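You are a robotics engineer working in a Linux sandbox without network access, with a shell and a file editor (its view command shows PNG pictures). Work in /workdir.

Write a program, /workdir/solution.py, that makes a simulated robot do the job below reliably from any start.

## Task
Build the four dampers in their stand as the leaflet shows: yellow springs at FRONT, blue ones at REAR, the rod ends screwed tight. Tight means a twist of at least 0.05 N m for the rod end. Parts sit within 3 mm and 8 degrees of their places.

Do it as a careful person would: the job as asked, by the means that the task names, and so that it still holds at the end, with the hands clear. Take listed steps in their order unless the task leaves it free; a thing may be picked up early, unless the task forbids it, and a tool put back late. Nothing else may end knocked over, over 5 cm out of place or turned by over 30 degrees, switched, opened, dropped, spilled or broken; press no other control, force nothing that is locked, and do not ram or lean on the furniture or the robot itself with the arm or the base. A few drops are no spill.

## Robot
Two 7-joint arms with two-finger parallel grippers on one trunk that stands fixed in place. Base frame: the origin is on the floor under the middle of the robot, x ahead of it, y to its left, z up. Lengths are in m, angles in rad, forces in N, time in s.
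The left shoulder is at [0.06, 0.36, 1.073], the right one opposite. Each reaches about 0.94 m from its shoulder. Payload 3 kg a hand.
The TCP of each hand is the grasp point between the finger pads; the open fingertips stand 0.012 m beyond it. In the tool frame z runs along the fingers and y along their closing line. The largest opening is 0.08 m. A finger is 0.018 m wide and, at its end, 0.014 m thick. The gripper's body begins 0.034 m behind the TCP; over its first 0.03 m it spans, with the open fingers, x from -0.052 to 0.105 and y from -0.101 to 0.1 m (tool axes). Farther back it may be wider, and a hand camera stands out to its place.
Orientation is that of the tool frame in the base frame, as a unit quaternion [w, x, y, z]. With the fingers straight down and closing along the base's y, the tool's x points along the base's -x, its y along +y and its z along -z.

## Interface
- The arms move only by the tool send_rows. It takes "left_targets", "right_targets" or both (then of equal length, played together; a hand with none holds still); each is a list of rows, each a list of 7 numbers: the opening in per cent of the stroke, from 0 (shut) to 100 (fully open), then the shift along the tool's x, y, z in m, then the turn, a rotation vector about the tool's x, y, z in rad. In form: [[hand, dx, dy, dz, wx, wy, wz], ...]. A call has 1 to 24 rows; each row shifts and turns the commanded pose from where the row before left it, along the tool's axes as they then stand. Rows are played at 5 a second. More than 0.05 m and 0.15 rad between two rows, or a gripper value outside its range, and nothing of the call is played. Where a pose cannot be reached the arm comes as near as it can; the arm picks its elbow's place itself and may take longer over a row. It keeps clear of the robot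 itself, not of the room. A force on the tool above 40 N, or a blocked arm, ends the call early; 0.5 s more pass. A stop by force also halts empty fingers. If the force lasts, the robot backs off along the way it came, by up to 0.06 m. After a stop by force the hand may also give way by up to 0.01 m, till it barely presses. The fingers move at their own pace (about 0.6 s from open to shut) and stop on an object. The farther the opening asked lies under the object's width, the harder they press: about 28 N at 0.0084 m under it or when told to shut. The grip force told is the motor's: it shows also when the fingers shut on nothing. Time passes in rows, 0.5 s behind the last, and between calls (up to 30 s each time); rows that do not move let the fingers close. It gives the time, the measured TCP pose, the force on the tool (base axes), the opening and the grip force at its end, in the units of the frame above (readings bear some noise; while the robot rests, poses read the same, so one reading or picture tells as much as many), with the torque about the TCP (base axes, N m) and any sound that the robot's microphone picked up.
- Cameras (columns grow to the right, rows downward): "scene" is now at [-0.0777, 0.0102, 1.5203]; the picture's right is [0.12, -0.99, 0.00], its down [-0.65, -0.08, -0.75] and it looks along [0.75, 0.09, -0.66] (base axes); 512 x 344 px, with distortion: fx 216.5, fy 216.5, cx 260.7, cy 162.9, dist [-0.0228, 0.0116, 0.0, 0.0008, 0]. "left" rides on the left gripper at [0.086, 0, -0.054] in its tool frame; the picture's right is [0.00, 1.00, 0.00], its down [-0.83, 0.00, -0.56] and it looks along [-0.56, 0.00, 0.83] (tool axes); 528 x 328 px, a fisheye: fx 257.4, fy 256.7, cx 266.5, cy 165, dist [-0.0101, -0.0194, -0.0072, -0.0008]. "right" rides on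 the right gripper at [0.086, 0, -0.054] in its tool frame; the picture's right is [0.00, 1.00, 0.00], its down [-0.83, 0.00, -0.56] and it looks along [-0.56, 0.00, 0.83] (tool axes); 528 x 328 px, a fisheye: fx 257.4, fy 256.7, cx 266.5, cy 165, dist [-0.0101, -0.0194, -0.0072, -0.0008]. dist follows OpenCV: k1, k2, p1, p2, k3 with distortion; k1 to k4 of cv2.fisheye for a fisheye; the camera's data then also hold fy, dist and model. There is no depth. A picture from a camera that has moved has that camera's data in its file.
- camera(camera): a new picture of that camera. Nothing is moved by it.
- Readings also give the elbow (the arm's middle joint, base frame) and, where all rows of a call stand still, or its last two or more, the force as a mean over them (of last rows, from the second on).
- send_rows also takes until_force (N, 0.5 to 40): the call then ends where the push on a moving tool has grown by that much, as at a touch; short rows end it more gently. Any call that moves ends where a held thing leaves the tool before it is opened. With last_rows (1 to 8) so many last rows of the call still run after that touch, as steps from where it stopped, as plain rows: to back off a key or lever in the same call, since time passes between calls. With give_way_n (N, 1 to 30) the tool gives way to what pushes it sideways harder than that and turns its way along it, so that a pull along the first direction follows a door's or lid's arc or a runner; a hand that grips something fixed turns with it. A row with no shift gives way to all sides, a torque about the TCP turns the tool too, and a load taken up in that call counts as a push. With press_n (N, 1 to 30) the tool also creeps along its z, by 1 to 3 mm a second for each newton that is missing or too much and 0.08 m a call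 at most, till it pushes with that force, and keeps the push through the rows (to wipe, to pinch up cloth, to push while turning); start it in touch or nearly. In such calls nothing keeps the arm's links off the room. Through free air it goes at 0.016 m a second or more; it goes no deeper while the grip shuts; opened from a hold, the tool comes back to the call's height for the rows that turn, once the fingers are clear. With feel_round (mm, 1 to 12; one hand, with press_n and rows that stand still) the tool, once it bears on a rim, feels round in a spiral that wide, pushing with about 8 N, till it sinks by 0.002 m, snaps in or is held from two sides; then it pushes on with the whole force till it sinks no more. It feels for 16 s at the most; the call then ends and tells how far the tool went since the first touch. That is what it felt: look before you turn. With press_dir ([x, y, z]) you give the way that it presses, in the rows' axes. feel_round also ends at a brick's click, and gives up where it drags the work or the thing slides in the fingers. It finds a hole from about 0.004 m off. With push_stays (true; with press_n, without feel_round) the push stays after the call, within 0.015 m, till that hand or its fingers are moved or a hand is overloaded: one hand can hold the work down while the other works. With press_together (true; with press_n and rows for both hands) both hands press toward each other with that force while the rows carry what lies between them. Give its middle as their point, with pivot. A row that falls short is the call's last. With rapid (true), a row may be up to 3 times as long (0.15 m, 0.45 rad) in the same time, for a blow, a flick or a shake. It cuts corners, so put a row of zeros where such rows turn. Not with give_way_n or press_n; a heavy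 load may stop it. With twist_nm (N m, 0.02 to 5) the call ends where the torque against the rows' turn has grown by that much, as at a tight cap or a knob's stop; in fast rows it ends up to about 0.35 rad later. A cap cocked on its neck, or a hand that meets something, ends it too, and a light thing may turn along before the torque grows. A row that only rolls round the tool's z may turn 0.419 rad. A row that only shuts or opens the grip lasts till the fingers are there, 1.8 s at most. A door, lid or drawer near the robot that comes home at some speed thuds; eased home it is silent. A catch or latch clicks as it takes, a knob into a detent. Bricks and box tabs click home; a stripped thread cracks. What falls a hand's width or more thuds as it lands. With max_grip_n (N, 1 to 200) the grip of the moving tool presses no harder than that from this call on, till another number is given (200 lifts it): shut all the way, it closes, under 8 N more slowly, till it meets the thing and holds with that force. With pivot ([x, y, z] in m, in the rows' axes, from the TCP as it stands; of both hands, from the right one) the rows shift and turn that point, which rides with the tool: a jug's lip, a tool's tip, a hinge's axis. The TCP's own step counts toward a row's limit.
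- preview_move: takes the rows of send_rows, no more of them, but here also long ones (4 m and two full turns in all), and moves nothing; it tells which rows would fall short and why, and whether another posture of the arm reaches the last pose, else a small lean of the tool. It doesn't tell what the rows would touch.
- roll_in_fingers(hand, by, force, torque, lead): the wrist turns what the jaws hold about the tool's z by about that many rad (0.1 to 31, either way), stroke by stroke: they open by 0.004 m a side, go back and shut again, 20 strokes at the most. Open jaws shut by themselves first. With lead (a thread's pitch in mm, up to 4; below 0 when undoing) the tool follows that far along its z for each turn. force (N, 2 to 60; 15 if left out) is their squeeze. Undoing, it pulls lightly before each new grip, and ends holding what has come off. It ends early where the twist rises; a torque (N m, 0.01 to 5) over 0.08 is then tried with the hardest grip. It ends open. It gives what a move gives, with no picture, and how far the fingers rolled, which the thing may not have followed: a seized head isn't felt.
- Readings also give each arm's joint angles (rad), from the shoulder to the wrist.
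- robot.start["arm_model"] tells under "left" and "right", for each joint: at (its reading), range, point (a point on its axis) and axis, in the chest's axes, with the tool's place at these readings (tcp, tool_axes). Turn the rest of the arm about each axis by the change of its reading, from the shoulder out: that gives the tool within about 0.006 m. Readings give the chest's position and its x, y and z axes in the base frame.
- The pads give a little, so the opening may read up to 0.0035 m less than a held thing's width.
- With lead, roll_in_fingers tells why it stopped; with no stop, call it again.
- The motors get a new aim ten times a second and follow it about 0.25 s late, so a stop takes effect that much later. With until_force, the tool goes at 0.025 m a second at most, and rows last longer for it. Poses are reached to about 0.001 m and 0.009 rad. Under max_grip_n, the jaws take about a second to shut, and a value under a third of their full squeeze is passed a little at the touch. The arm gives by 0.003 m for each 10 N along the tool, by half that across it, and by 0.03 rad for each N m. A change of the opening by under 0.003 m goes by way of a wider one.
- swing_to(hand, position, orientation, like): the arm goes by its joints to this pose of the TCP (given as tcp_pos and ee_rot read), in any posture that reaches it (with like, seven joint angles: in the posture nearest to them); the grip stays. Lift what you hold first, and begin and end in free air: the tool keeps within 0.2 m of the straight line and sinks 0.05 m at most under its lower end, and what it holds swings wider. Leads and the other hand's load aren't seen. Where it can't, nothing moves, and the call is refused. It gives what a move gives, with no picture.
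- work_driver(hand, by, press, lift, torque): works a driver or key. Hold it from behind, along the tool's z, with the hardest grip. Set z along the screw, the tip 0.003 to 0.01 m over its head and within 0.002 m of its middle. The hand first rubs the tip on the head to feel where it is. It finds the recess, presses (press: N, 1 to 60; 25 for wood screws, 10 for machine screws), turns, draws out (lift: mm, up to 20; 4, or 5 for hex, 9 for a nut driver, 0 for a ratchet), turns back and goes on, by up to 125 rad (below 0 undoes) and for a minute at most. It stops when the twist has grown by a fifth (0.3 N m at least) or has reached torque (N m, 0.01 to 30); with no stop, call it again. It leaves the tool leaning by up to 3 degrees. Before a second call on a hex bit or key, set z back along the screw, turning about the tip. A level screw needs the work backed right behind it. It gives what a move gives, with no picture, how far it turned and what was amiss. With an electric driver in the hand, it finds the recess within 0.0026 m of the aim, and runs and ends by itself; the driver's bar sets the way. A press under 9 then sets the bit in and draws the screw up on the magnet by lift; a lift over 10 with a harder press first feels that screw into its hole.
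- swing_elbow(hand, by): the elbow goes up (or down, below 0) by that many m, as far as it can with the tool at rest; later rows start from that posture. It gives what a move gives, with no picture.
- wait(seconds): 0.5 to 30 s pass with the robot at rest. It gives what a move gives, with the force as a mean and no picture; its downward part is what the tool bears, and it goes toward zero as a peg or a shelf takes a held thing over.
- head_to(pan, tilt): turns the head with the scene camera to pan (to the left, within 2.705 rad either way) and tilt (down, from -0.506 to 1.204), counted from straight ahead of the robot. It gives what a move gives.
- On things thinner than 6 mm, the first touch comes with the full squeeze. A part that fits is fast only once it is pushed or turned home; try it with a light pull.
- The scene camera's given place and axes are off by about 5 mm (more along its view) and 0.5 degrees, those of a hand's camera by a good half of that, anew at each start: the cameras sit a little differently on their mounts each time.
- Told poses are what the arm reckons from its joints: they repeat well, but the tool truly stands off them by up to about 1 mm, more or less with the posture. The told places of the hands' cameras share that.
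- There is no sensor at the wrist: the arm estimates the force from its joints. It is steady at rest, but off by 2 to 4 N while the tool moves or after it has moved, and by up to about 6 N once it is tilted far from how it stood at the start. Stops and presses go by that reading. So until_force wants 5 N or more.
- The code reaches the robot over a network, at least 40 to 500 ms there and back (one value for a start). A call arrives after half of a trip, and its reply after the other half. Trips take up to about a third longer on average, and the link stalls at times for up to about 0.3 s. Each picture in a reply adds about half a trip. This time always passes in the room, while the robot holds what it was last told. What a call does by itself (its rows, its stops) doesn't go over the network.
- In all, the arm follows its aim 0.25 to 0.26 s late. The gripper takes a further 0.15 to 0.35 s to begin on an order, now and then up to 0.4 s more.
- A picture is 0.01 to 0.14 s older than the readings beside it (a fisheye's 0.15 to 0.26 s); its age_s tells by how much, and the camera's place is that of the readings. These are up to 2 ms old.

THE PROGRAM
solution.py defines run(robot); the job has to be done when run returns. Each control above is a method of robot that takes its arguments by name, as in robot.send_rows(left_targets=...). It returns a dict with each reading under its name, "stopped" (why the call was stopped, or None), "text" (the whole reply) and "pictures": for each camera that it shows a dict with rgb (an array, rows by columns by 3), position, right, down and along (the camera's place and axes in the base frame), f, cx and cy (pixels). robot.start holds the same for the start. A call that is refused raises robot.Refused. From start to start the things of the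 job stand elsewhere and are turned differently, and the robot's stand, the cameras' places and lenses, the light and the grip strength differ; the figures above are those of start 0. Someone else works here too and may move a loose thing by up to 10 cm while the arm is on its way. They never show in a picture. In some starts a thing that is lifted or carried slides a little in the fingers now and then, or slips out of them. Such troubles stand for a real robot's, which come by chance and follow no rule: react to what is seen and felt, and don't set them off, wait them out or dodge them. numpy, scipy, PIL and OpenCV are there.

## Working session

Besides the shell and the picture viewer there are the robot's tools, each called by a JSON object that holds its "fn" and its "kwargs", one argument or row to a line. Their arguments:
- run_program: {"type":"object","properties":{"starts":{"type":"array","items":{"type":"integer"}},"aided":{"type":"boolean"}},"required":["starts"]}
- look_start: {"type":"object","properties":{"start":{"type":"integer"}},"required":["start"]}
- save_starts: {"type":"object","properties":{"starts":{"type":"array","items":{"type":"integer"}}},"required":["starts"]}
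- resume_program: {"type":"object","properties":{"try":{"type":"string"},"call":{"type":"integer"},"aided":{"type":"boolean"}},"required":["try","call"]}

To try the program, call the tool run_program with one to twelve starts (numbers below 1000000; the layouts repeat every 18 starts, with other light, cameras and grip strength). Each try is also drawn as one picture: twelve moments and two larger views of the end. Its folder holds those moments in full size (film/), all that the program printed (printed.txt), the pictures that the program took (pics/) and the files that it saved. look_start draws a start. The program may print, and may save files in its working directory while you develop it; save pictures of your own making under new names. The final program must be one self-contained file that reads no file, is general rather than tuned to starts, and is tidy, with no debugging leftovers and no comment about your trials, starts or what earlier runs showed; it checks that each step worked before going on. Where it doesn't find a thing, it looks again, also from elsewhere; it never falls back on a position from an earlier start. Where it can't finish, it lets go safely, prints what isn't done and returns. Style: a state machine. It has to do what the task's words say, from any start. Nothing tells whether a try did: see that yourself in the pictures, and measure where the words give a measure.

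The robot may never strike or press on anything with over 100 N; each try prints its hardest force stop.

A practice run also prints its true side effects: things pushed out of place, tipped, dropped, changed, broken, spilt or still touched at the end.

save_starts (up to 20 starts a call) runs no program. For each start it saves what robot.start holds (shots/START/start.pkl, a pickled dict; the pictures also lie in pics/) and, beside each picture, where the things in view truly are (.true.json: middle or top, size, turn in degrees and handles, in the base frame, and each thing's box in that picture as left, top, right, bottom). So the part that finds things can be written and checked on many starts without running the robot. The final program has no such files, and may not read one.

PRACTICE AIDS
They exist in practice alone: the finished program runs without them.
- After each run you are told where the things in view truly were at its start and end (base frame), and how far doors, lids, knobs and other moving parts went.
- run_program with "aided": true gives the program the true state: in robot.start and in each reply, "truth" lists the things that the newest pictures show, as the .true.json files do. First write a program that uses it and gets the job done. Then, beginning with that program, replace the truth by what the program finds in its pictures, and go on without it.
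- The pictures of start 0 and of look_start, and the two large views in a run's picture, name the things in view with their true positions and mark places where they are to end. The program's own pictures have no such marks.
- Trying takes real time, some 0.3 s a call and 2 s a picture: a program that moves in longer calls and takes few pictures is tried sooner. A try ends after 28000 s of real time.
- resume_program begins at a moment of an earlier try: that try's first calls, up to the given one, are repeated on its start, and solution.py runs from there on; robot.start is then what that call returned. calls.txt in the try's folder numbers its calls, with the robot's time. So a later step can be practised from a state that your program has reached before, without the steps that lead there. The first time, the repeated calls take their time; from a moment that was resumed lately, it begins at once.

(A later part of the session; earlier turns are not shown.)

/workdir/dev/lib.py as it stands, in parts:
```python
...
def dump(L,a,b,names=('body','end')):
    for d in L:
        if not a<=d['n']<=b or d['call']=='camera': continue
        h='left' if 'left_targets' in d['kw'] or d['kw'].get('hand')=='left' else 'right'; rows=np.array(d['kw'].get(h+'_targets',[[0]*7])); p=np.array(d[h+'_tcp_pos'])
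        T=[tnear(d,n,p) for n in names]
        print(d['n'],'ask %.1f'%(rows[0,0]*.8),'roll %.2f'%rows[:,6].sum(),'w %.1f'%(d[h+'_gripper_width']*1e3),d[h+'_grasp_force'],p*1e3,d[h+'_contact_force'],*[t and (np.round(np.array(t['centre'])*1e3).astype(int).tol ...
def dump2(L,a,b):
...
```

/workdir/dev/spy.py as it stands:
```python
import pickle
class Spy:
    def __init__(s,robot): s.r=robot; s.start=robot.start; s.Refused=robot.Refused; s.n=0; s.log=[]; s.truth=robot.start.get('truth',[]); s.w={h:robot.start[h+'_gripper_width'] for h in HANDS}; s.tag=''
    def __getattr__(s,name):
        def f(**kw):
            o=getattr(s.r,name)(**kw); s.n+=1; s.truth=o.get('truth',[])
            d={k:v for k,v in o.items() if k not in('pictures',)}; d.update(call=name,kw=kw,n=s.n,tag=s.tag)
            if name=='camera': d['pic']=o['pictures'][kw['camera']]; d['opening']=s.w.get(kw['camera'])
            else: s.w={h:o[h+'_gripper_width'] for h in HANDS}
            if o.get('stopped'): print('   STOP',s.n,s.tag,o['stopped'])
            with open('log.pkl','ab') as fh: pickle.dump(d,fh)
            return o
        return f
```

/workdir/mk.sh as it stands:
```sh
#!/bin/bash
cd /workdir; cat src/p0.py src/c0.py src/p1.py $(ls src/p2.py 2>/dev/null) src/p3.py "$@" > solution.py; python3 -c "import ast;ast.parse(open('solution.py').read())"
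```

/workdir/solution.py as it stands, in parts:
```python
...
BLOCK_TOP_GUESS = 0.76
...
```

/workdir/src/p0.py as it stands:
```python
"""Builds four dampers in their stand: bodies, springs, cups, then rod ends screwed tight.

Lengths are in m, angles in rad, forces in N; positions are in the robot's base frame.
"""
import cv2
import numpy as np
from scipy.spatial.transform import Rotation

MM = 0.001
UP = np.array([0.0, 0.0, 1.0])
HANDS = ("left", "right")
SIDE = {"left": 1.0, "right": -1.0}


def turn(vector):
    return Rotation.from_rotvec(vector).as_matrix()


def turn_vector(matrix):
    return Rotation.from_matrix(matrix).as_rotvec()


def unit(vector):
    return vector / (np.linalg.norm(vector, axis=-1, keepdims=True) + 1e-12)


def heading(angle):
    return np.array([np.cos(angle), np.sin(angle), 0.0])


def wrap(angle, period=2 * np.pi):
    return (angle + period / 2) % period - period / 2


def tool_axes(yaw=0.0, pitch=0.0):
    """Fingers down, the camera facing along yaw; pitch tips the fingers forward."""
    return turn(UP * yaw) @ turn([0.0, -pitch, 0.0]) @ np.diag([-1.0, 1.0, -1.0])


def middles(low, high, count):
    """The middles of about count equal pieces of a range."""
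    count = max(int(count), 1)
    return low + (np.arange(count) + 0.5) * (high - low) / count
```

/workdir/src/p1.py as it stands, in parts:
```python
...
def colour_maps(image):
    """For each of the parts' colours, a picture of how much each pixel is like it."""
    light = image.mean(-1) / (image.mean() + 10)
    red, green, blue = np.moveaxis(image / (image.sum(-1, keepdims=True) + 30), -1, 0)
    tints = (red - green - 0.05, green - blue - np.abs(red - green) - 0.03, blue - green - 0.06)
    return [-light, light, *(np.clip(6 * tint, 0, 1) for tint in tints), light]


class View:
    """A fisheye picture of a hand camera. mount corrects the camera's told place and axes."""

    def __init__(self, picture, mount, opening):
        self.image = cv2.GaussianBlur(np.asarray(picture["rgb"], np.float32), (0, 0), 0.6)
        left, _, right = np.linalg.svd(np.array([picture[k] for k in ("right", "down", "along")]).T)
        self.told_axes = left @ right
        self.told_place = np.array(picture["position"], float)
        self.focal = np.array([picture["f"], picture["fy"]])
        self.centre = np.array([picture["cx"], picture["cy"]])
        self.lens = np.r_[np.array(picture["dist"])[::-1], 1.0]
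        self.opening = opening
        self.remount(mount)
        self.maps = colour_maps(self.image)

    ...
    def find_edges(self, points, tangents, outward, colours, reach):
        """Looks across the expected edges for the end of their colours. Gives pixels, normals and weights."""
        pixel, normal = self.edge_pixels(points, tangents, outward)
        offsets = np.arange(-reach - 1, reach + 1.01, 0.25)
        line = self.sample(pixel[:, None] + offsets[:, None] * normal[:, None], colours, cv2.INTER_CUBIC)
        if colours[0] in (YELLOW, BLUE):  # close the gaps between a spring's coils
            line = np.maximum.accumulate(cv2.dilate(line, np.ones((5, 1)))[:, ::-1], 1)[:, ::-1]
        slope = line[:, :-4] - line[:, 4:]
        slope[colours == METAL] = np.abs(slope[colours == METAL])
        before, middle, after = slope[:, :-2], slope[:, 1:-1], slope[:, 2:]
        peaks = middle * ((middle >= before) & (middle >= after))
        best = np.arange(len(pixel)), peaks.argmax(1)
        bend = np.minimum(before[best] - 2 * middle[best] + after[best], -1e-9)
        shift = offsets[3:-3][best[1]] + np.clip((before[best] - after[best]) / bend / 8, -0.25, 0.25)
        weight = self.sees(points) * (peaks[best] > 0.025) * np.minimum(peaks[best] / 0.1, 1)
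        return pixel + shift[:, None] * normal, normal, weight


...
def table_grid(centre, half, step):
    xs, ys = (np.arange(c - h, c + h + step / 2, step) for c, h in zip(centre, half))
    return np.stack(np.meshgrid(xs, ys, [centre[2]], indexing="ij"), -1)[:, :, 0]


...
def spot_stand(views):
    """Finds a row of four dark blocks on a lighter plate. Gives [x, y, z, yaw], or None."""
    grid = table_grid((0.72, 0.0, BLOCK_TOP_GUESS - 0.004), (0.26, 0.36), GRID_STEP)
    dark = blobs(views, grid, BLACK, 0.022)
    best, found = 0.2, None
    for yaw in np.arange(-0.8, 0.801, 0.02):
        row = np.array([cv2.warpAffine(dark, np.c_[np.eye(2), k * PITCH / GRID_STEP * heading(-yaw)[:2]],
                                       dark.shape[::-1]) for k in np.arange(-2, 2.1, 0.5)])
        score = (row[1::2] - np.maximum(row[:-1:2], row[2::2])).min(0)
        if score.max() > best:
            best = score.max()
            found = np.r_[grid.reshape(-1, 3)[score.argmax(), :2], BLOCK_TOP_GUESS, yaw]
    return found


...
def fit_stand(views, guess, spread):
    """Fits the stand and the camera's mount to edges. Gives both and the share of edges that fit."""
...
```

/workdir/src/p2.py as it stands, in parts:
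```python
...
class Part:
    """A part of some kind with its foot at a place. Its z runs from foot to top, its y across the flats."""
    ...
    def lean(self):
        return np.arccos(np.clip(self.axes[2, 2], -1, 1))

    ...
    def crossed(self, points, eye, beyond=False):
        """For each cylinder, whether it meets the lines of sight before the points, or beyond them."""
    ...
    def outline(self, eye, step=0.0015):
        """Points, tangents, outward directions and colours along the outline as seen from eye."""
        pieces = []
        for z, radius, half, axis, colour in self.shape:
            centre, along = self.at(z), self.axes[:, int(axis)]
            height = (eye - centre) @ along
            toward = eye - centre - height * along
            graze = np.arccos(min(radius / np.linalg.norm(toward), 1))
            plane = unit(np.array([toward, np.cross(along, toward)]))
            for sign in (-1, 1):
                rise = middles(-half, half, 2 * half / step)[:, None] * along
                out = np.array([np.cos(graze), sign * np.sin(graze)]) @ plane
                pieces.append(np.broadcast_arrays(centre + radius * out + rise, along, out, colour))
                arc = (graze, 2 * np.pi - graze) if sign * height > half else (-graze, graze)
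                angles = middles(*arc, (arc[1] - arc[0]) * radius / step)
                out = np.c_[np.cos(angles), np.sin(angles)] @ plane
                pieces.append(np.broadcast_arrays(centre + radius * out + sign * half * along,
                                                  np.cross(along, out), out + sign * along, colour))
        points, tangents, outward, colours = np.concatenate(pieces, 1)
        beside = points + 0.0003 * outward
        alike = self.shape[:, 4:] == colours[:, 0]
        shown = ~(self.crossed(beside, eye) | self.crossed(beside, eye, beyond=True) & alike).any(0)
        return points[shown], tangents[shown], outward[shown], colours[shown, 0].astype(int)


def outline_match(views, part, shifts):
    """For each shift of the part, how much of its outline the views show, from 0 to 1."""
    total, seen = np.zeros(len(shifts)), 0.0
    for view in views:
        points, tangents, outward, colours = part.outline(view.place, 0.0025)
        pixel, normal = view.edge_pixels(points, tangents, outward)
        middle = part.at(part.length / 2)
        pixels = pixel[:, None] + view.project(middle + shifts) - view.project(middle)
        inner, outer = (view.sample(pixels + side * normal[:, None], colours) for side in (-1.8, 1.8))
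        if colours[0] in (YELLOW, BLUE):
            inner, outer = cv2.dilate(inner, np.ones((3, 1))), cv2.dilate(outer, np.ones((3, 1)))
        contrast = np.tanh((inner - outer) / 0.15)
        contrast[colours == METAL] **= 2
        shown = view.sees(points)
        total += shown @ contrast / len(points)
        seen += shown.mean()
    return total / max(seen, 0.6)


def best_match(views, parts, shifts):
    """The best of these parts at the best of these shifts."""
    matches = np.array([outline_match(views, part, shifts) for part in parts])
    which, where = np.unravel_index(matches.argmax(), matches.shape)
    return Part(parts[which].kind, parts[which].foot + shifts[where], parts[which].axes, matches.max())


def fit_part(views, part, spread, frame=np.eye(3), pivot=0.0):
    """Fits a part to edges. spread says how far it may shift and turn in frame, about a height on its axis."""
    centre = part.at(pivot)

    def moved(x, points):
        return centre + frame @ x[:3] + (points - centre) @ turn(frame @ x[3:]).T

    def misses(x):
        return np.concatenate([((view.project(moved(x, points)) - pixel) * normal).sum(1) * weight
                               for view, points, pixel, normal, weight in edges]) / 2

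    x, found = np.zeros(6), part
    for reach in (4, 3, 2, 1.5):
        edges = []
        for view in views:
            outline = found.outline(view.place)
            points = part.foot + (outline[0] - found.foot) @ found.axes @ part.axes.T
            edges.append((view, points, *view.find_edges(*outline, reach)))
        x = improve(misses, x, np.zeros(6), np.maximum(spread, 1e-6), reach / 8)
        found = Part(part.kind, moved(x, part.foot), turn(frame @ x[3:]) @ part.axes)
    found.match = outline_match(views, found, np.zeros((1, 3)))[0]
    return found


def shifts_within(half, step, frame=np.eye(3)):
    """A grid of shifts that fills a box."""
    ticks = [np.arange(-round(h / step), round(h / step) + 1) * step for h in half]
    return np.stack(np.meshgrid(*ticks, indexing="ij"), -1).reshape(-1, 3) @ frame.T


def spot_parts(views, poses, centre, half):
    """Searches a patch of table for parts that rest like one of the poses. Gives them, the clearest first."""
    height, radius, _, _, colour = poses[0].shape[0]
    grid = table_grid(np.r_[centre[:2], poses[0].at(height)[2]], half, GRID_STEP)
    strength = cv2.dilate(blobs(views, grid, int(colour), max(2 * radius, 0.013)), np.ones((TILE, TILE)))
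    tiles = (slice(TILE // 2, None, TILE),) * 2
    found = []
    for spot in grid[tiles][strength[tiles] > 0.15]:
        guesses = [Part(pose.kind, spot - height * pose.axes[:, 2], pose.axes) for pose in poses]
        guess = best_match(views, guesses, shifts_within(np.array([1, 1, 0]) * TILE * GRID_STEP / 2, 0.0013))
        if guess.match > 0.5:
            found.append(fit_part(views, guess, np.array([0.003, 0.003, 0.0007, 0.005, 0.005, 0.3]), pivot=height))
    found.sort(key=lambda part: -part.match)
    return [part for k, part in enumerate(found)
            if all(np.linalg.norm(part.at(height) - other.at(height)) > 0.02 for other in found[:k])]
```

```bash
cd /workdir && cp -r src src_old && cat > src/c0.py <<'E'
# ---------------------------------------------------------------- the robot, the bench and the parts

STROKE = 0.08
WRIST_MIDDLE = 0.785
CAMERA_PLACE = np.array([0.086, 0.0, -0.054])
CAMERA_AXES = np.array([[0.0, 1.0, 0.0], [-0.829, 0.0, -0.559], [-0.559, 0.0, 0.829]]).T

BENCH_MIDDLE = np.array([0.735, 0.035, 0.74])
BENCH_HALF = np.array([0.185, 0.52])
CARRY_HEIGHT = BENCH_MIDDLE[2] + 0.19
GRID_STEP = 0.002
TILE = 13

SOCKET_PITCH = 0.056
TRAY_PITCH = 0.044
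STAND_HEIGHT = 0.02
BLOCK_HALF = np.array([0.012, 0.014, 0.0065])
PLATE_HALF = np.array([0.0415, 0.1245, 0.002])
# How far a fit may change the stand's x, y, z and yaw, and the camera's place and axes.
STAND_AND_MOUNT = [0.02, 0.02, 0.0003, 0.1] + [0.003] * 3 + [0.006] * 3
STAND_ONLY = [0.002, 0.002, 0.0003, 0.005] + [0.00001] * 6

BLACK, WHITE, ORANGE, YELLOW, BLUE, METAL, WHITE_WALL = range(7)

# shape: cylinders as height of the middle, radius, half length (mm), axis (1 is y, 2 is z) and colour.
# tray, seat: the foot's height over the stand's top. entry: how far the part slides down to its seat.
# grip: the TCP's height over the foot. jaws: open, on the part, asked for. match: the least for a find.
Kind = namedtuple("Kind", "shape hand tray seat entry grip jaws match")
KINDS = {
    "body": Kind([(25.2, 12.6, 2.5, 2, ORANGE), (5.5, 5.5, 3.5, 1, BLACK), (16, 10.6, 4.7, 2, BLACK),
                  (44, 8.6, 16.5, 2, METAL), (64.3, 5.4, 3.9, 2, BLACK), (82, 1.8, 14, 2, WHITE)],
                 "left", -0.015, -0.011, 0.011, 0.066, (0.028, 0.017, 0.009), 0.48),
    "yellow spring": Kind([(26, 11.8, 25.2, 2, YELLOW)],
                          "left", -0.008, 0.018, 0.068, 0.041, (0.034, 0.0235, 0.018), 0.55),
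    "blue spring": Kind([(26, 11.8, 25.2, 2, BLUE)],
                        "left", -0.008, 0.018, 0.068, 0.041, (0.034, 0.0235, 0.018), 0.55),
    "cup": Kind([(7.45, 12.5, 3.05, 2, WHITE), (11.7, 5.8, 1.5, 2, WHITE)],
                "right", -0.008, 0.066, 0.02, 0.014, (0.034, 0.024, 0.019), 0.76),
    "rod end": Kind([(6.7, 4.4, 6.7, 2, BLACK), (18.9, 6.1, 3.05, 1, BLACK)],
                    "right", -0.008, 0.083, 0.003, 0.021, (0.022, 0.0085, 0.004), 0.62),
}
# Between the fingers a cup's top lies in shadow; its wall stands out.
HELD_CUP = [(7.3, 12.5, 2.8, 2, WHITE_WALL)]

# The leaflet's steps. Sockets count from the FRONT end of the stand.
STEPS = ([("body", socket) for socket in (3, 2, 1, 0)]
         + [("yellow spring", 1), ("yellow spring", 0), ("blue spring", 3), ("blue spring", 2)]
         + [(kind, socket) for kind in ("cup", "rod end") for socket in range(4)]
         + [("tightening", socket) for socket in (3, 2, 1, 0)])

THREAD_LEAD = 0.0007 / (2 * np.pi)
THREAD_TRAVEL = 0.004
EYE_DIAGONAL = 0.0145
SNUG, TIGHT = 0.03, 0.095  # N m


E
python3 - <<'E'
s=open('src/p0.py').read()
s=s.replace('import cv2\n','from collections import Counter, namedtuple\n\nimport cv2\n')
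s+='''def tipped(direction):
    """The shortest turn from straight up to this direction."""
    return turn(unit(np.cross(UP, direction)) * np.arccos(np.clip(unit(direction)[2], -1, 1)))


'''
open('src/p0.py','w').write(s)
s=open('src/p1.py').read()
s=s.replace('for tint in tints), light]','for tint in tints), light, light]')
s=s.replace('''        if colours[0] in (YELLOW, BLUE):  # close the gaps between a spring's coils
            line = np.maximum.accumulate(cv2.dilate(line, np.ones((5, 1)))[:, ::-1], 1)[:, ::-1]
''','''        coils = np.isin(colours, (YELLOW, BLUE))  # the gaps between a spring's coils are filled
        line[coils] = np.maximum.accumulate(cv2.dilate(line * coils[:, None], np.ones((5, 1)))[coils, ::-1], 1)[:, ::-1]
''')
s=s.replace('PITCH','SOCKET_PITCH').replace('table_grid((0.72, 0.0, BLOCK_TOP_GUESS - 0.004), (0.26, 0.36), GRID_STEP)','table_grid(BENCH_MIDDLE + UP * (STAND_HEIGHT - 0.004), BENCH_HALF, GRID_STEP)').replace('BLOCK_TOP_GUESS','BENCH_MIDDLE[2] + STAND_HEIGHT')
open('src/p1.py','w').write(s)
s=open('src/p2.py').read()
a=s.index('    def __init__'); b=s.index('    def at(')
s=s[:a]+'''    def __init__(self, kind, foot, axes=np.eye(3), shape=None):
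        self.kind, self.foot, self.axes, self.match = kind, foot, axes, 0.0
        self.shape = np.array(shape or KINDS[kind].shape) * [MM, MM, MM, 1, 1]
        self.length = max(z + (half if axis == 2 else radius) for z, radius, half, axis, _ in self.shape)

    def posed(self, foot, axes=None, match=0.0):
        """The same part elsewhere."""
        part = copy(self)
        part.foot, part.axes, part.match = foot, self.axes if axes is None else axes, match
        return part

    def turned(self, rotation, height=0.0):
        """The same part, turned about the point at this height on its axis."""
        return self.posed(self.at(height) - height * rotation @ self.axes[:, 2], rotation @ self.axes)

    def hull(self):
        """Points all over the part."""
        ring = np.array([heading(angle) for angle in middles(0, 2 * np.pi, 8)]) @ self.axes.T
        return np.concatenate([self.at(z + rise) + radius * ring for z, radius, half, axis, _ in self.shape
                               for rise in np.linspace(-1, 1, 2 + int(half / 0.004)) * (half if axis == 2 else radius)])

'''+s[b:]
s=s.replace("arc = (graze, 2 * np.pi - graze) if sign * height > half else (-graze, graze)","far = sign * height > half and colour != WHITE_WALL\n                arc = (graze, 2 * np.pi - graze) if far else (-graze, graze)")
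s=s.replace("shown = ~(self.crossed(beside, eye) | self.crossed(beside, eye, beyond=True) & alike).any(0)","shown = ~(self.crossed(beside, eye) | self.crossed(beside, eye, beyond=True) & alike).any(0)").replace("alike = self.shape[:, 4:] == colours[:, 0]","alike = (self.shape[:, 4:] == colours[:, 0]) & (colours[:, 0] != WHITE_WALL)")
s=s.replace('''        if colours[0] in (YELLOW, BLUE):
            inner, outer = cv2.dilate(inner, np.ones((3, 1))), cv2.dilate(outer, np.ones((3, 1)))
''','''        coils = np.isin(colours, (YELLOW, BLUE))
        for side in (inner, outer) if coils.any() else ():
            side[coils] = cv2.dilate(side[coils], np.ones((3, 1)))
''')
s=s.replace("Part(parts[which].kind, parts[which].foot + shifts[where], parts[which].axes, matches.max())","parts[which].posed(parts[which].foot + shifts[where], match=matches.max())")
s=s.replace("Part(part.kind, moved(x, part.foot), turn(frame @ x[3:]) @ part.axes)","part.posed(moved(x, part.foot), turn(frame @ x[3:]) @ part.axes)")
s=s.replace("Part(pose.kind, spot - height * pose.axes[:, 2], pose.axes)","pose.posed(spot - height * pose.axes[:, 2])")
s=s.replace("return total / max(seen, 0.6)","return total / max(seen, min(0.6 * len(views), 1.5))")
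s=s.replace("            if all(np.linalg.norm(part.at(height)","            if part.match > KINDS[part.kind].match\n            and all(np.linalg.norm(part.at(height)")
s+='''def tray_row(parts):
    """Those of the parts that stand in one row of a tray, turned along it."""
    rows = [parts[:1]]
    for first, last in combinations(parts, 2):
        step = TRAY_PITCH * unit(last.foot - first.foot)
        count = round(np.linalg.norm(last.foot - first.foot) / TRAY_PITCH)
        if count <= 3:
            rows.append([part for k in range(count + 1) for part in parts
                         if np.linalg.norm(part.foot - first.foot - k * step) < 0.004])
    row = max(rows, key=lambda members: sum(part.match for part in members))
    if len(row) < 2:
        return row
    along = row[-1].foot - row[0].foot
    return [part.posed(part.foot, turn(UP * np.arctan2(along[1], along[0]))) for part in row]


'''
open('src/p2.py','w').write(s)
s=open('src/p0.py').read()
s=s.replace('namedtuple\n','namedtuple\nfrom copy import copy\nfrom itertools import combinations\n'); open('src/p0.py','w').write(s)
E
cat > src/p3.py <<'E'
# ---------------------------------------------------------------- the arms

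class Trouble(Exception):
    """A step did not work."""


class Arm:
    """One arm. Rows count from the commanded pose, so that pose is tracked here as aim and axes."""

    def __init__(self, robot, hand):
        self.robot, self.hand, self.reply = robot, hand, robot.start
        self.aim, self.axes = self.pose()
        self.opening = min(self.width(), STROKE)
        self.shoulder = np.add(robot.start["chest position"], [0.06, 0.36 * SIDE[hand], 0.0])
        self.mount = np.zeros(6)

    def read(self, name):
        return self.reply[f"{self.hand}_{name}"]

    def pose(self):
        return np.array(self.read("tcp_pos")), Rotation.from_quat(np.roll(self.read("ee_rot"), -1)).as_matrix()

    def width(self):
        return self.read("gripper_width")

    def holds(self, kind):
        return abs(self.width() - KINDS[kind].jaws[1]) < 0.003 and self.read("grasp_force") > 3

    def look(self):
        return View(self.robot.camera(camera=self.hand)["pictures"][self.hand], self.mount, self.width())

    def azimuth(self, place):
        return np.arctan2(place[1] - self.shoulder[1], place[0] - self.shoulder[0])

    def slack(self, place, axes):
        """How much of the arm's length is to spare at this pose."""
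        wrist = (place - self.shoulder) @ axes - [0.0, 0.0, 0.207]
        return 0.7194 - np.hypot(np.hypot(*wrist[:2]) - 0.088, wrist[2])

    def yaw_of(self, place, axes):
        """The yaw of these tool axes, counted within the wrist's range."""
        middle = self.azimuth(place) - WRIST_MIDDLE * SIDE[self.hand]
        return middle + wrap(np.arctan2(-axes[0, 1], axes[1, 1]) - middle)

    def play(self, rows, **options):
        """Plays rows of shift and turn; tells whether they ran to their end."""
        for first in range(0, len(rows), 24):
            batch = np.round(rows[first:first + 24], 4)
            targets = [[float(100 * self.opening / STROKE), *row] for row in batch.tolist()]
            self.reply = self.robot.send_rows(**{f"{self.hand}_targets": targets}, **options)
            if self.reply["stopped"]:
                self.aim, self.axes = self.pose()
                return False
            for row in batch:
                self.aim, self.axes = self.aim + self.axes @ row[:3], self.axes @ turn(row[3:])
        return True

    def push(self, place, axes=None, step=0.002, swing=0.05, **options):
        """Aims straight at a pose, whatever the hand touches; tells whether nothing stopped it."""
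        axes = self.axes if axes is None else axes
        shift = place - self.aim
        yaw = self.yaw_of(place, axes) - self.yaw_of(self.aim, self.axes)
        spin = turn_vector((turn(UP * yaw) @ self.axes).T @ axes)
        count = int(max(np.linalg.norm(shift) / step, np.linalg.norm(spin + yaw * self.axes[2]) / swing)) + 1
        way = [turn(UP * yaw * share) @ self.axes @ turn(spin * share) for share in np.linspace(0, 1, count + 1)]
        rows = [np.r_[shift @ now / count, turn_vector(now.T @ then)] for now, then in zip(way, way[1:])]
        return self.play(rows + [np.zeros(6)], **options)

    def move(self, place, axes=None, step=0.035, swing=0.12, **options):
        """Goes straight to a pose through free air and checks that it got there."""
        axes = self.axes if axes is None else axes
        for _ in range(2):
            if self.push(place, axes, step, swing, **options) or "held thing" not in self.reply["stopped"]:
                break
        reached, reached_axes = self.pose()
        twisted = turn_vector(self.axes.T @ reached_axes)
        if np.linalg.norm(reached - place) > 0.005 or np.linalg.norm(twisted) > 0.05:
            raise Trouble(f"the {self.hand} hand did not get to {np.round(place, 3)}")
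        # The arm follows in small steps: only a miss beyond these is wholly an error of the tracking.
        self.aim = reached - 0.7 * np.clip(reached - self.aim, -0.0007, 0.0007)
        self.axes = reached_axes @ turn(-0.7 * np.clip(twisted, -0.006, 0.006))

    def settle(self, place, axes=None, step=0.01):
        """Moves to a pose as exactly as the arm can."""
        for _ in range(3):
            self.move(place, axes, step)
            if np.abs(self.pose()[0] - place).max() < 0.0006:
                break

    def rise(self):
        if self.aim[2] < CARRY_HEIGHT - 0.005:
            self.move(np.r_[self.aim[:2], CARRY_HEIGHT], step=0.012)

    def travel(self, place, axes):
        """Goes to a pose over the top of everything on the bench."""
        self.rise()
        self.move(np.r_[place[:2], max(place[2], CARRY_HEIGHT)], axes)
        if place[2] < CARRY_HEIGHT:
            self.move(place, axes, step=0.015)

    def lower(self, place):
        """Lowers what is held until it rests, about at this place. Tells how much higher that is."""
        for depth in (0.001, 0.002, 0.003, 0.004, 0.005):
            free = self.push(place - UP * depth, step=0.004, until_force=14)
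            if not free or self.pose()[0][2] - self.aim[2] > 0.0016:
                break
        return self.pose()[0][2] - place[2]

    def roll(self, angle):
        """Turns the tool about its z; tells how far it got."""
        before, count = self.yaw_of(self.aim, self.axes), int(abs(angle) / 0.25) + 1
        self.play([[0, 0, 0, 0, 0, angle / count]] * count)
        return before - self.yaw_of(self.aim, self.axes)

    def set_jaws(self, opening):
        self.opening = opening
        for _ in range(2):
            if self.play([np.zeros(6)] * 8):
                break

    def set_gap(self, gap):
        """Sets the jaws like a spanner. Jaws that stop short of the order would clamp at the first touch."""
        order = gap
        for attempt in range(8):
            self.set_jaws(order)
            width = self.width()
            if width < order + 0.00015:
                self.opening = order + 0.0005
                return
            if self.read("grasp_force") > 2:
                break
            order = width + 0.0003 if width < gap + 0.0005 else gap - 0.0004 * (attempt % 3 + 1)
            self.set_jaws(0.016 + 0.001 * attempt)
        raise Trouble("the jaws do not close round the rod end's eye")

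    def twist(self):
        """The torque on an eye that prises the jaws apart."""
        width = min(self.width(), EYE_DIAGONAL)
        lever = np.sqrt(EYE_DIAGONAL ** 2 - width ** 2) + 0.2 * width
        return self.read("grasp_force") * lever if width > self.opening else 0.0


# ---------------------------------------------------------------- planning a grasp

Grasp = namedtuple("Grasp", "cost part height pick place")


def clearance(place, axes, opening, points):
    """The least distance between the hand at this pose and the points or the bench."""
    half = opening / 2
    boxes = np.array([  # in the tool frame: x from, to; |y| from, to; z from, to
        [-0.022, 0.022, 0, 0.102, -0.1, -0.034], [-0.052, -0.028, 0, 0.016, -0.083, -0.043],
        [0.07, 0.105, 0, 0.022, -0.08, -0.046], [0, 0.09, 0, 0.015, -0.11, -0.065],
        [-0.05, 0.05, 0, 0.05, -0.27, -0.1], [-0.012, 0.012, half, half + 0.026, -0.034, -0.018],
        [-0.011, 0.011, half, half + 0.02, -0.018, -0.01], [-0.009, 0.009, half, half + 0.014, -0.01, 0.012]])
    up = np.array([axes[2, 0], -abs(axes[2, 1]), axes[2, 2]])
    lowest = place[2] + np.minimum(boxes[:, ::2] * up, boxes[:, 1::2] * up).sum(1).min()
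    local = (points - place) @ axes
    local[:, 1] = np.abs(local[:, 1])
    gaps = np.maximum(boxes[:, None, ::2] - local, local - boxes[:, None, 1::2])
    distances = np.linalg.norm(np.maximum(gaps, 0), axis=-1) + np.minimum(gaps.max(-1), 0)
    return distances.min(initial=lowest - BENCH_MIDDLE[2] + 0.003)


def obstacles_around(place, parts):
    """Points of the parts near a place, and of the back of the bench, where the leaflet stands."""
    back = BENCH_MIDDLE + [BENCH_HALF[0] + 0.01, 0, 0.15] + shifts_within((0, 0.22, 0.15), 0.02)
    points = np.concatenate([back] + [part.hull() for part in parts])
    return points[np.linalg.norm((points - place)[:, :2], axis=1) < 0.2]


def pose_cost(arm, place, axes, opening, points):
    """How bad a pose of the hand is; from 100 on it is out of the question."""
    slack = min(arm.slack(place, axes), arm.slack(np.r_[place[:2], CARRY_HEIGHT], axes))
    yaw = arm.yaw_of(place, axes)
    if slack < 0.012 or abs(yaw - arm.azimuth(place) + WRIST_MIDDLE * SIDE[arm.hand]) > 2.6:
        return 100.0
    gap = clearance(place, axes, opening, points)
    return max(0.005 - gap, 0) * 1000 + max(0.001 - gap, 0) * 20000 + max(0.025 - slack, 0) * 100 + 0.3 * abs(yaw)


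def plan_grasp(arm, part, seat, others):
    """The best way to hold a part so that the hand has room both where it is and at its seat."""
    kind = KINDS[part.kind]
    others = [other for other in others if other is not part]
    around = [obstacles_around(at.foot, [other for other in others if np.linalg.norm((other.foot - at.foot)[:2]) > 0.01])
              for at in (part, seat)]
    spins = np.arange(36) * np.pi / 18
    grasps = []
    for pitch in np.arange(0, 0.51, 0.1):
        height = kind.grip + 0.009 * np.sin(pitch) - 0.012 * (1 - np.cos(pitch))
        pick, place = (np.array([pose_cost(arm, at.at(height), at.axes @ tool_axes(spin, pitch), kind.jaws[0], points)
                                 for spin in spins]) for at, points in zip((part, seat), around))
        costs = pick[:, None] + place + 2 * pitch
        if part.kind == "body":  # the lug has to meet its slot
            costs[np.abs(np.sin(spins[:, None] - spins)) > 0.01] = np.inf
        if part.kind == "rod end":  # it is held by its flats
            costs[np.abs(np.sin(spins)) > 0.01] = np.inf
        first, second = spins[list(np.unravel_index(costs.argmin(), costs.shape))]
        grasps.append(Grasp(costs.min(), part, height, part.axes @ tool_axes(first, pitch),
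                            seat.axes @ tool_axes(second, pitch)))
        if costs.min() < 2 * pitch + 0.6:
            break
    return min(grasps, key=lambda grasp: grasp.cost)


E
cat > src/p4.py <<'E'
# ---------------------------------------------------------------- the job

class Job:
    """The state machine. Each state is a method that gives the next state."""

    def __init__(self, robot):
        self.robot = robot
        self.arms = {hand: Arm(robot, hand) for hand in HANDS}
        self.arm = self.arms["left"]
        self.stand = {}  # the stand's x, y, z and yaw, as each arm sees them
        self.todo = list(STEPS)
        self.built = [[] for _ in range(4)]  # the kinds in each socket, from the bottom up
        self.stock = []  # parts seen on the bench
        self.grasp = None
        self.held = None  # the part between the fingers, in the tool frame
        self.failures = Counter()

    def run(self):
        state = self.next_step
        while state:
            try:
                state = state()
            except (Trouble, self.robot.Refused) as trouble:
                print(f"{state.__name__}: {trouble}")
                self.failures[len(self.todo)] += 1
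                if state == self.finish:
                    break
                state = self.recover if self.failures[len(self.todo)] < 8 else self.finish
        for what, socket in self.todo:
            print(f"Not done: {what} of damper {socket + 1}, counted from FRONT.")
        if not self.todo:
            print("All four dampers are built and tight.")

    # ------------------------------------------------------------ helpers

    def park(self, arm):
        place = np.array([0.5, 0.45 * SIDE[arm.hand], 1.0])
        if np.linalg.norm(arm.aim - place) > 0.01:
            arm.travel(place, tool_axes(0, 0.1))

    def use(self, hand):
        """Gives the bench to one arm."""
        self.park(self.arms[HANDS[hand == "left"]])
        self.arm = self.arms[hand]
        return self.arm

    def seat(self, kind, socket, view=None):
        """A part where it belongs. A view ties that place to the arm's present posture."""
        stand = self.stand[self.arm.hand]
        if view:
            seen, _, share = fit_stand([view], stand, STAND_ONLY)
            stand = seen if share > 0.45 else stand
        axes = turn(UP * (stand[3] + np.pi / 2))
        return Part(kind, stand[:3] + axes @ [(1.5 - socket) * SOCKET_PITCH, 0, KINDS[kind].seat], axes)

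    def damper(self, socket, view=None):
        """What is built in a socket, but for the rod end, as one part."""
        kinds = self.built[socket][:3]
        shape = [(z + (KINDS[kind].seat - KINDS["body"].seat) / MM, *rest)
                 for kind in kinds for z, *rest in KINDS[kind].shape[:1 if len(kinds) > 1 else None]]
        seat = self.seat("body", socket, view)
        return Part("body", seat.foot, seat.axes, shape)

    def things(self):
        return self.stock + [self.seat(kind, socket) for socket, kinds in enumerate(self.built) for kind in kinds]

    def survey(self, attempt):
        """Pictures of this arm's half of the bench, from other places at each attempt."""
        side, views = SIDE[self.arm.hand], []
        for ahead, aside, yaw in ((-0.155, 0.36, 0.0), (-0.04, 0.26, -0.3), (-0.12, 0.1, 0.0)):
            place = BENCH_MIDDLE + [ahead, aside * side, 0.24] + 0.04 * min(attempt, 1) * heading(2.4 * attempt)
            self.arm.travel(place, tool_axes(yaw * side + 0.4 * np.sin(2 * attempt), 0.05))
            views.append(self.arm.look())
        return views

    def look_round(self, place, yaws=(-0.5, 0.5)):
        """Pictures of a place in the stand from two sides."""
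        views = []
        for yaw in self.arm.azimuth(place) + np.array(yaws):
            self.arm.travel(np.r_[place[:2], CARRY_HEIGHT] - 0.025 * heading(yaw), tool_axes(yaw, 0.2))
            views.append(self.arm.look())
        return views

    def in_hand(self):
        place, axes = self.arm.pose()
        return self.held.posed(place + axes @ self.held.foot, axes @ self.held.axes)

    def note_held(self, part):
        place, axes = self.arm.pose()
        self.held = part.posed((part.foot - place) @ axes, axes.T @ part.axes)

    def close_on(self, part, height):
        """Comes down over a part and grips it."""
        self.arm.move(part.at(height), step=0.005, until_force=15)
        self.arm.settle(part.at(height))
        self.arm.set_jaws(KINDS[part.kind].jaws[2])
        if not self.arm.holds(part.kind):
            raise Trouble(f"the fingers did not get the {part.kind}")
        self.note_held(part)

    def check_grip(self):
        if not self.arm.holds(self.held.kind):
            raise Trouble(f"the {self.held.kind} slipped out of the fingers")

    def let_go(self):
        """Takes the load off the part, then opens."""
        self.arm.push(self.arm.pose()[0] + UP * 0.0004)
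        self.arm.set_jaws(KINDS[self.held.kind].jaws[0])
        self.held = None

    def measure_held(self, view):
        """Finds how the part sits in the fingers: it may have slid or tipped."""
        part, (place, axes) = self.in_hand(), self.arm.pose()
        frame = turn(UP * self.arm.yaw_of(place, axes))
        pivot = (place - part.foot) @ part.axes[:, 2]
        if part.kind == "cup":
            part = Part("cup", part.foot, part.axes, HELD_CUP)
        found = best_match([view], [part], shifts_within((0.0015, 0.001, 0.0005), 0.0005, frame))
        tips = [part.turned(turn(frame[:, 1] * tip), pivot) for tip in (np.arange(-12, 13) * 0.025 if pivot > 0.03 else [0])]
        slid = best_match([view], tips, shifts_within((0, 0.001, 0.014), 0.0005, frame) - UP * 0.01)
        if slid.match > found.match + 0.1:
            found = fit_part([view], slid, np.array([0.0003, 0.0005, 0.002, 0.01, 0.02, 0.0]), frame, pivot)
        else:
            found = fit_part([view], part, np.array([0.0004, 0.0005, 0.0003, 0.01, 0.0008 / pivot, 0.0]), frame, pivot)
        if found.match < 0.3:
            raise Trouble(f"the {part.kind} is not seen between the fingers")
        self.note_held(found)

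    # ------------------------------------------------------------ states

    def next_step(self):
        if len(self.stand) < 2:
            return self.find_stand
        if not self.todo:
            return self.inspect
        return self.tighten if self.todo[0][0] == "tightening" else self.find_part

    def find_stand(self):
        """Measures the stand with one arm, and with it the mount of that arm's camera."""
        arm = self.use("left" if "right" in self.stand else "right")
        guess = spot_stand(self.survey(self.failures[len(self.todo)]))
        if guess is None:
            raise Trouble("the stand is not seen")
        side, views = SIDE[arm.hand], []
        for yaw, pitch, back in ((0, 0.4, 0.09), (0.9, 0, 0.02), (0, -0.25, 0.02), (-1.3, 0.2, 0.05), (-2.4, 0, 0.01)):
            arm.move(guess[:3] + [-0.01, 0.02 * side, 0.135] - back * heading(yaw * side), tool_axes(yaw * side, pitch))
            views.append(arm.look())
        stand, mount, share = fit_stand(views, guess, STAND_AND_MOUNT)
        if share < 0.72:
            raise Trouble("the stand is not seen clearly")
        self.stand[arm.hand], arm.mount = stand, mount
        return self.next_step

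    def find_part(self):
        kind, socket = self.todo[0]
        arm = self.use(KINDS[kind].hand)
        if not any(part.kind == kind for part in self.stock):
            views = self.survey(self.failures[len(self.todo)])
            level = self.stand[arm.hand][2]
            middle = BENCH_MIDDLE + [0, 0.45 * BENCH_HALF[1] * SIDE[arm.hand], 0]
            self.stock = []
            for name in KINDS:
                if KINDS[name].hand == arm.hand and any(what == name for what, _ in self.todo):
                    poses = [Part(name, UP * (level + KINDS[name].tray), turn(UP * yaw))
                             for yaw in middles(0, np.pi, 3 if name == "rod end" else 1)]
                    self.stock += tray_row(spot_parts(views, poses, middle, BENCH_HALF * [1, 0.55]))
        grasps = [plan_grasp(arm, part, self.seat(kind, socket), self.things()) for part in self.stock if part.kind == kind]
        self.grasp = min(grasps, key=lambda grasp: grasp.cost, default=None)
        if self.grasp is None or self.grasp.cost >= 100:
            raise Trouble(f"no {kind} is seen within reach")
        return self.pick_part

    def pick_part(self):
        arm, (_, part, height, axes, _) = self.arm, self.grasp
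        kind = KINDS[part.kind]
        arm.opening = kind.jaws[0]
        arm.travel(part.foot + UP * (part.length + 0.03), axes)
        views = [arm.look()]
        self.stock.remove(part)
        part = best_match(views, [part], shifts_within((0.004, 0.004, 0), 0.0005))
        part = fit_part(views, part, np.array([0.002, 0.002, 0.0002, 0.002, 0.002, 0.0]))
        if part.match < kind.match - 0.05:
            raise Trouble(f"the {part.kind} is no longer where it was")
        self.grasp = self.grasp._replace(part=part)
        self.close_on(part, height)
        return self.carry_part

    def carry_part(self):
        arm, (kind, socket) = self.arm, self.todo[0]
        arm.move(arm.aim + UP * 0.03, step=0.008)
        self.check_grip()
        over = self.seat(kind, socket).foot + UP * (KINDS[kind].entry + 0.03)
        arm.travel(over - self.grasp.place @ self.held.foot, self.grasp.place)
        self.check_grip()
        return self.insert_part

    def insert_part(self):
        """Lowers the part to its seat; where it catches, looks again and tries a little to the side."""
        arm, (kind, socket) = self.arm, self.todo[0]
        entry, axes = KINDS[kind].entry, arm.axes
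        nudges = [(0, 0, 0), (0, 0, 0), (1, 0, 0), (-1, 0, 0), (0, 1, 0), (0, -1, 0), (2, 0, 0), (-2, 0, 0)]
        if kind == "body":
            nudges[2:2] = [(0, 0, 1), (0, 0, -1)]
            nudges += [(0, 0, twist) for twist in (2, -2, 3, -3, 4, -4)]
        for ahead, aside, twist in nudges:
            view = arm.look()
            self.measure_held(view)
            if self.in_hand().lean() > 0.06:
                axes = tipped(axes @ self.held.axes[:, 2]).T @ axes
            turned = turn(UP * 0.14 * twist) @ axes
            place = (self.seat(kind, socket, view).foot - turned @ self.held.foot
                     + turn(UP * arm.yaw_of(arm.aim, axes)) @ [ahead, aside, 0] * 0.0013)
            arm.settle(place + UP * (entry + 0.005), turned)
            high = arm.lower(place)
            self.check_grip()
            if high < 0.003 and (kind != "rod end" or self.lifts_damper(socket)):
                self.let_go()
                return self.check_part
            arm.move(place + UP * (max(entry, high) + 0.008), step=0.004)
        raise Trouble(f"the {kind} does not go in")

    def lifts_damper(self, socket):
        """Tries with a light pull whether the rod end has taken the thread."""
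        arm, rest = self.arm, self.arm.pose()[0]
        arm.push(rest + UP * 0.005)
        view = arm.look()
        damper = self.damper(socket, view)
        found = best_match([view], [damper], shifts_within((0.0005, 0.001, 0.004), 0.0005) + UP * 0.0025)
        lifted = found.foot[2] - damper.foot[2] > 0.0022
        if lifted:
            arm.lower(rest)
        return lifted

    def check_part(self):
        arm, (kind, socket) = self.arm, self.todo[0]
        arm.move(np.r_[arm.aim[:2], CARRY_HEIGHT - 0.035], step=0.008)
        view = arm.look()
        seat = self.seat(kind, socket, view)
        poses = [seat.turned(turn(UP * yaw)) for yaw in middles(0, np.pi, 12 if kind == "rod end" else 1) - np.pi / 2]
        found = best_match([view], poses, shifts_within((0.0015, 0.0015, 0.001), 0.0005))
        if found.match < KINDS[kind].match - 0.1:
            raise Trouble(f"the {kind} is not seen in its place")
        self.built[socket].append(kind)
        self.todo.pop(0)
        return self.next_step

    def tighten(self):
        """Screws a rod end down, with the jaws as a spanner that is lifted off between strokes."""
        socket = self.todo[0][1]
        top = self.seat("rod end", socket).at(0.03)
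        arm = self.use(max(HANDS, key=lambda hand: self.arms[hand].slack(top, tool_axes())))
        arm.opening = 0.02
        views = self.look_round(top)
        seat = self.seat("rod end", socket, views[-1])
        end = best_match(views, [seat.turned(turn(UP * yaw)) for yaw in middles(0, np.pi, 24)],
                         shifts_within((0.001, 0.001, 0.003), 0.0005) - UP * 0.002)
        end = fit_part(views, end, np.array([0.0005, 0.0005, 0.001, 0.005, 0.005, 0.1]))
        if end.match < 0.5:
            raise Trouble("the rod end is not seen on its rod")
        eye, gap = end.yaw(), 0.011
        first = arm.azimuth(top) + np.pi / 2
        last = first - np.pi - 0.3
        sunk = np.clip(seat.foot[2] - end.foot[2], 0, THREAD_TRAVEL)
        for _ in range(24):
            yaw = first + 0.2 - (first + 0.2 - eye) % np.pi
            place = seat.at(0.029 - min(sunk, THREAD_TRAVEL))
            arm.opening = 0.02
            arm.move(place + UP * 0.014, tool_axes(yaw), swing=0.14)
            arm.settle(place, step=0.005)
            arm.set_gap(gap)
            limit = SNUG if gap > 0.01 else TIGHT
            while yaw > last + 0.05 and arm.twist() < limit and arm.width() < 0.013:
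                angle = arm.roll(min(0.1 if limit == TIGHT else 0.3 if arm.twist() > 0.018 else 0.87, yaw - last))
                yaw, sunk = yaw - angle, sunk + angle * THREAD_LEAD
            reached = arm.twist() >= limit or arm.width() >= 0.013
            for _ in range(12):
                if arm.read("grasp_force") < 1.5:
                    break
                yaw -= arm.roll(-0.1)
            eye = yaw + (0.3 if limit == SNUG else 0.15)
            arm.move(place, tool_axes(eye))
            arm.move(place + UP * 0.014, step=0.004)
            if reached and limit == TIGHT:
                self.todo.pop(0)
                return self.next_step
            gap = 0.0087 if reached else gap
        raise Trouble("the rod end does not get tight")

    def inspect(self):
        return self.finish

    def recover(self):
        self.stock = []
        if self.held is not None and self.arm.holds(self.held.kind):
            return self.put_back
        self.held = None
        self.arm.set_jaws(max(self.arm.opening, 0.03))
        self.arm.rise()
        return self.next_step

    def put_back(self):
        place = self.grasp.part.foot - self.grasp.pick @ self.held.foot
        self.arm.travel(place + UP * 0.03, self.grasp.pick)
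        self.arm.lower(place)
        self.let_go()
        return self.recover

    def finish(self):
        if self.held is not None and self.arm.holds(self.held.kind):
            self.put_back()
        for arm in self.arms.values():
            self.park(arm)


def run(robot):
    Job(robot).run()
E
cat > dev/dbg.py <<'E'

_run=run
def _hook(name,after):
    f=getattr(Job,name)
    def g(self,*a,**k):
        if not a: self.robot.tag='%s %s %s'%((name,)+(self.todo[0] if self.todo else ('-','-')))
        pre=self.held; r=f(self,*a,**k)
        if after: after(self,r,pre,*a)
        return r
    g.__name__=name; setattr(Job,name,g)
def note(*a):
    with open('notes.txt','a') as f: print(*a,file=f)
np.set_printoptions(suppress=True,linewidth=200,precision=1)
for n in [n for n in vars(Job) if n in('find_stand','find_part','pick_part','carry_part','insert_part','check_part','tighten','inspect','recover','put_back','finish','reseat','find_stray','pick_stray','shift_stray','examine','straighten')]: _hook(n,None)
_hook('measure_held',lambda s,r,pre,v:note(s.robot.n,s.robot.tag,'held',s.held.foot*1e3,'d',(s.held.foot-pre.foot)*1e3,'lean %.1f'%np.degrees(s.in_hand().lean())))
_hook('lifts_damper',lambda s,r,pre,k:note(s.robot.n,s.robot.tag,'lifted',r))
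_low=Arm.lower
def _l(self,p): h=_low(self,p); note(self.robot.n,self.robot.tag,'high %.1f'%(h*1e3)); return h
Arm.lower=_l
ROB=[]
def _wrapf(name):
    f=globals()[name]
    def g(views,p,*a,**k):
        r=f(views,p,*a,**k); R=ROB[0]
        if not R.tag.startswith('find'): q=p[0] if isinstance(p,list) else p; note(R.n,R.tag,name,r.kind,'m %.2f'%r.match,r.foot*1e3,'d',(r.foot-q.foot)*1e3,'yaw %.0f lean %.0f'%(np.degrees(r.yaw()),np.degrees(r.lean())))
        return r
    globals()[name]=g
_wrapf('best_match'); _wrapf('fit_part')
_print=print
def print(*a,**k):
    if 'file' in k: return _print(*a,**k)
    _print(ROB[0].n,ROB[0].tag,'::',*a); note(ROB[0].n,'PRINT',*a)
def _state(self):
    with open('states.pkl','ab') as f: pickle.dump(dict(n=self.robot.n,stand=self.stand,todo=self.todo,built=self.built,mount={h:a.mount for h,a in self.arms.items()}),f)
_hook('next_step',lambda s,r,pre:_state(s))
def run(robot):
    ROB[:]=[Spy(robot)]; _run(ROB[0])
E
sed -i "s/if o.get('stopped'): print('   STOP',s.n,s.tag,o\['stopped'\])/if o.get('stopped') and not (s.tag.startswith('tighten') and 'held' in o['stopped']): print('STOP',o['stopped'].split(';')[0][:90])/" dev/spy.py
./mk.sh src/p4.py dev/spy.py dev/dbg.py
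```

```text
(no output)
```

{"fn": "run_program", "kwargs": {
  "starts": [3,7],
  "aided": true
}}

```text
start 3: the program ran to its end; ended at 750 s after 434 calls; force stops 0; side effects: none; picture: runs/034_start3/film.png
truly, at the start (base frame, m): damper body middle [0.811, 0.395, 0.793], turned -107.0 degrees; damper spring middle [0.684, 0.266, 0.778], turned -86.0 degrees; spring cup middle [0.72, -0.173, 0.758], turned -108.0 degrees; damper body middle [0.798, 0.353, 0.793], turned -107.0 degrees; damper spring middle [0.69, 0.178, 0.778], turned -86.0 degrees; spring cup middle [0.707, -0.215, 0.758], turned -108.0 degrees; damper body middle [0.785, 0.311, 0.793], turned -107.0 degrees; damper spring middle [0.693, 0.134, 0.778], turned -86.0 degrees; spring cup middle [0.693, -0.257, 0.758], turned -108.0 degrees; damper body middle [0.771, 0.269, 0.793], turned -107.0 degrees; damper spring middle [0.687, 0.222, 0.778], turned -86.0 degrees; spring cup middle [0.679, -0.298, 0.758], turned -108.0 degrees; rod end middle [0.679, -0.159, 0.765], turned -108.0 degrees; rod end middle [0.665, -0.201, 0.765], turned -108.0 degrees; rod end middle [0.651, -0.243, 0.765], turned -108.0 degrees; rod end middle [0.637, -0.284, 0.765], turned -108.0 degrees
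truly, at the end (base frame, m): damper body middle [0.754, -0.052, 0.8], turned -90.0 degrees; damper spring middle [0.765, 0.062, 0.804], turned -51.0 degrees; spring cup middle [0.765, 0.12, 0.832], turned -101.0 degrees; damper body middle [0.765, 0.063, 0.797], turned -90.0 degrees; damper spring middle [0.765, 0.119, 0.804], turned -51.0 degrees; spring cup middle [0.765, 0.062, 0.832], turned -100.0 degrees; damper body middle [0.765, 0.119, 0.797], turned -90.0 degrees; damper spring middle [0.751, -0.053, 0.806], turned -100.0 degrees; spring cup middle [0.745, -0.055, 0.833], turned -111.0 degrees; damper body middle [0.765, 0.007, 0.797], turned -90.0 degrees; damper spring middle [0.765, 0.007, 0.804], turned -90.0 degrees; spring cup middle [0.765, 0.007, 0.832], turned -129.0 degrees; rod end middle [0.765, 0.119, 0.856], turned -160.0 degrees; rod end middle [0.765, 0.007, 0.856], turned 180.0 degrees; rod end middle [0.876, -0.175, 0.746], turned -157.0 degrees; rod end middle [0.765, 0.063, 0.856], turned -179.0 degrees
379 check_part rod end 3 :: check_part: the rod end is not seen in its place
387 find_part rod end 3 :: find_part: no rod end is seen within reach
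394 find_part rod end 3 :: find_part: no rod end is seen within reach
404 pick_part rod end 3 :: pick_part: the rod end is no longer where it was
412 find_part rod end 3 :: find_part: no rod end is seen within reach
419 find_part rod end 3 :: find_part: no rod end is seen within reach
426 find_part rod end 3 :: find_part: no rod end is seen within reach
433 find_part rod end 3 :: find_part: no rod end is seen within reach
434 finish rod end 3 :: Not done: rod end of damper 4, counted from FRONT.
434 finish rod end 3 :: Not done: tightening of damper 4, counted from FRONT.
434 finish rod end 3 :: Not done: tightening of damper 3, counted from FRONT.
434 finish rod end 3 :: Not done: tightening of damper 2, counted from FRONT.
434 finish rod end 3 :: Not done: tightening of damper 1, counted from FRONT.

start 7: the program ran to its end; ended at 3051 s after 2231 calls; force stops 0; side effects: none; picture: runs/034_start7/film.png
truly, at the start (base frame, m): damper body middle [0.75, 0.404, 0.793], turned -83.0 degrees; damper spring middle [0.635, 0.328, 0.778], turned -105.0 degrees; spring cup middle [0.707, -0.116, 0.758], turned -67.0 degrees; damper body middle [0.756, 0.36, 0.793], turned -83.0 degrees; damper spring middle [0.612, 0.244, 0.778], turned -105.0 degrees; spring cup middle [0.724, -0.157, 0.758], turned -67.0 degrees; damper body middle [0.761, 0.317, 0.793], turned -83.0 degrees; damper spring middle [0.6, 0.201, 0.778], turned -105.0 degrees; spring cup middle [0.741, -0.197, 0.758], turned -67.0 degrees; damper body middle [0.766, 0.273, 0.793], turned -83.0 degrees; damper spring middle [0.623, 0.286, 0.778], turned -105.0 degrees; spring cup middle [0.758, -0.238, 0.758], turned -67.0 degrees; rod end middle [0.666, -0.133, 0.765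], turned -67.0 degrees; rod end middle [0.683, -0.174, 0.765], turned -67.0 degrees; rod end middle [0.7, -0.214, 0.765], turned -67.0 degrees; rod end middle [0.717, -0.255, 0.765], turned -67.0 degrees
truly, at the end (base frame, m): damper body middle [0.765, -0.049, 0.797], turned -95.0 degrees; damper spring middle [0.765, 0.119, 0.804], turned -127.0 degrees; spring cup middle [0.765, 0.063, 0.832], turned -46.0 degrees; damper body middle [0.765, 0.007, 0.797], turned -93.0 degrees; damper spring middle [0.765, 0.062, 0.804], turned -126.0 degrees; spring cup middle [0.765, -0.049, 0.832], turned -67.0 degrees; damper body middle [0.765, 0.063, 0.797], turned -93.0 degrees; damper spring middle [0.765, -0.05, 0.804], turned -102.0 degrees; spring cup middle [0.765, 0.007, 0.832], turned -56.0 degrees; damper body middle [0.765, 0.119, 0.797], turned -90.0 degrees; damper spring middle [0.764, 0.007, 0.804], turned -105.0 degrees; spring cup middle [0.765, 0.118, 0.832], turned -28.0 degrees; rod end middle [0.765, -0.049, 0.852], turned -65.0 degrees; rod end middle [0.765, 0.007, 0.852], turned -53.0 degrees; rod end middle [0.765, 0.063, 0.852], turned -50.0 degrees; rod end middle [0.765, 0.119, 0.852], turned -46.0 degrees
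239 insert_part cup 1 :: insert_part: the cup is not seen between the fingers
2231 finish - - :: All four dampers are built and tight.
```

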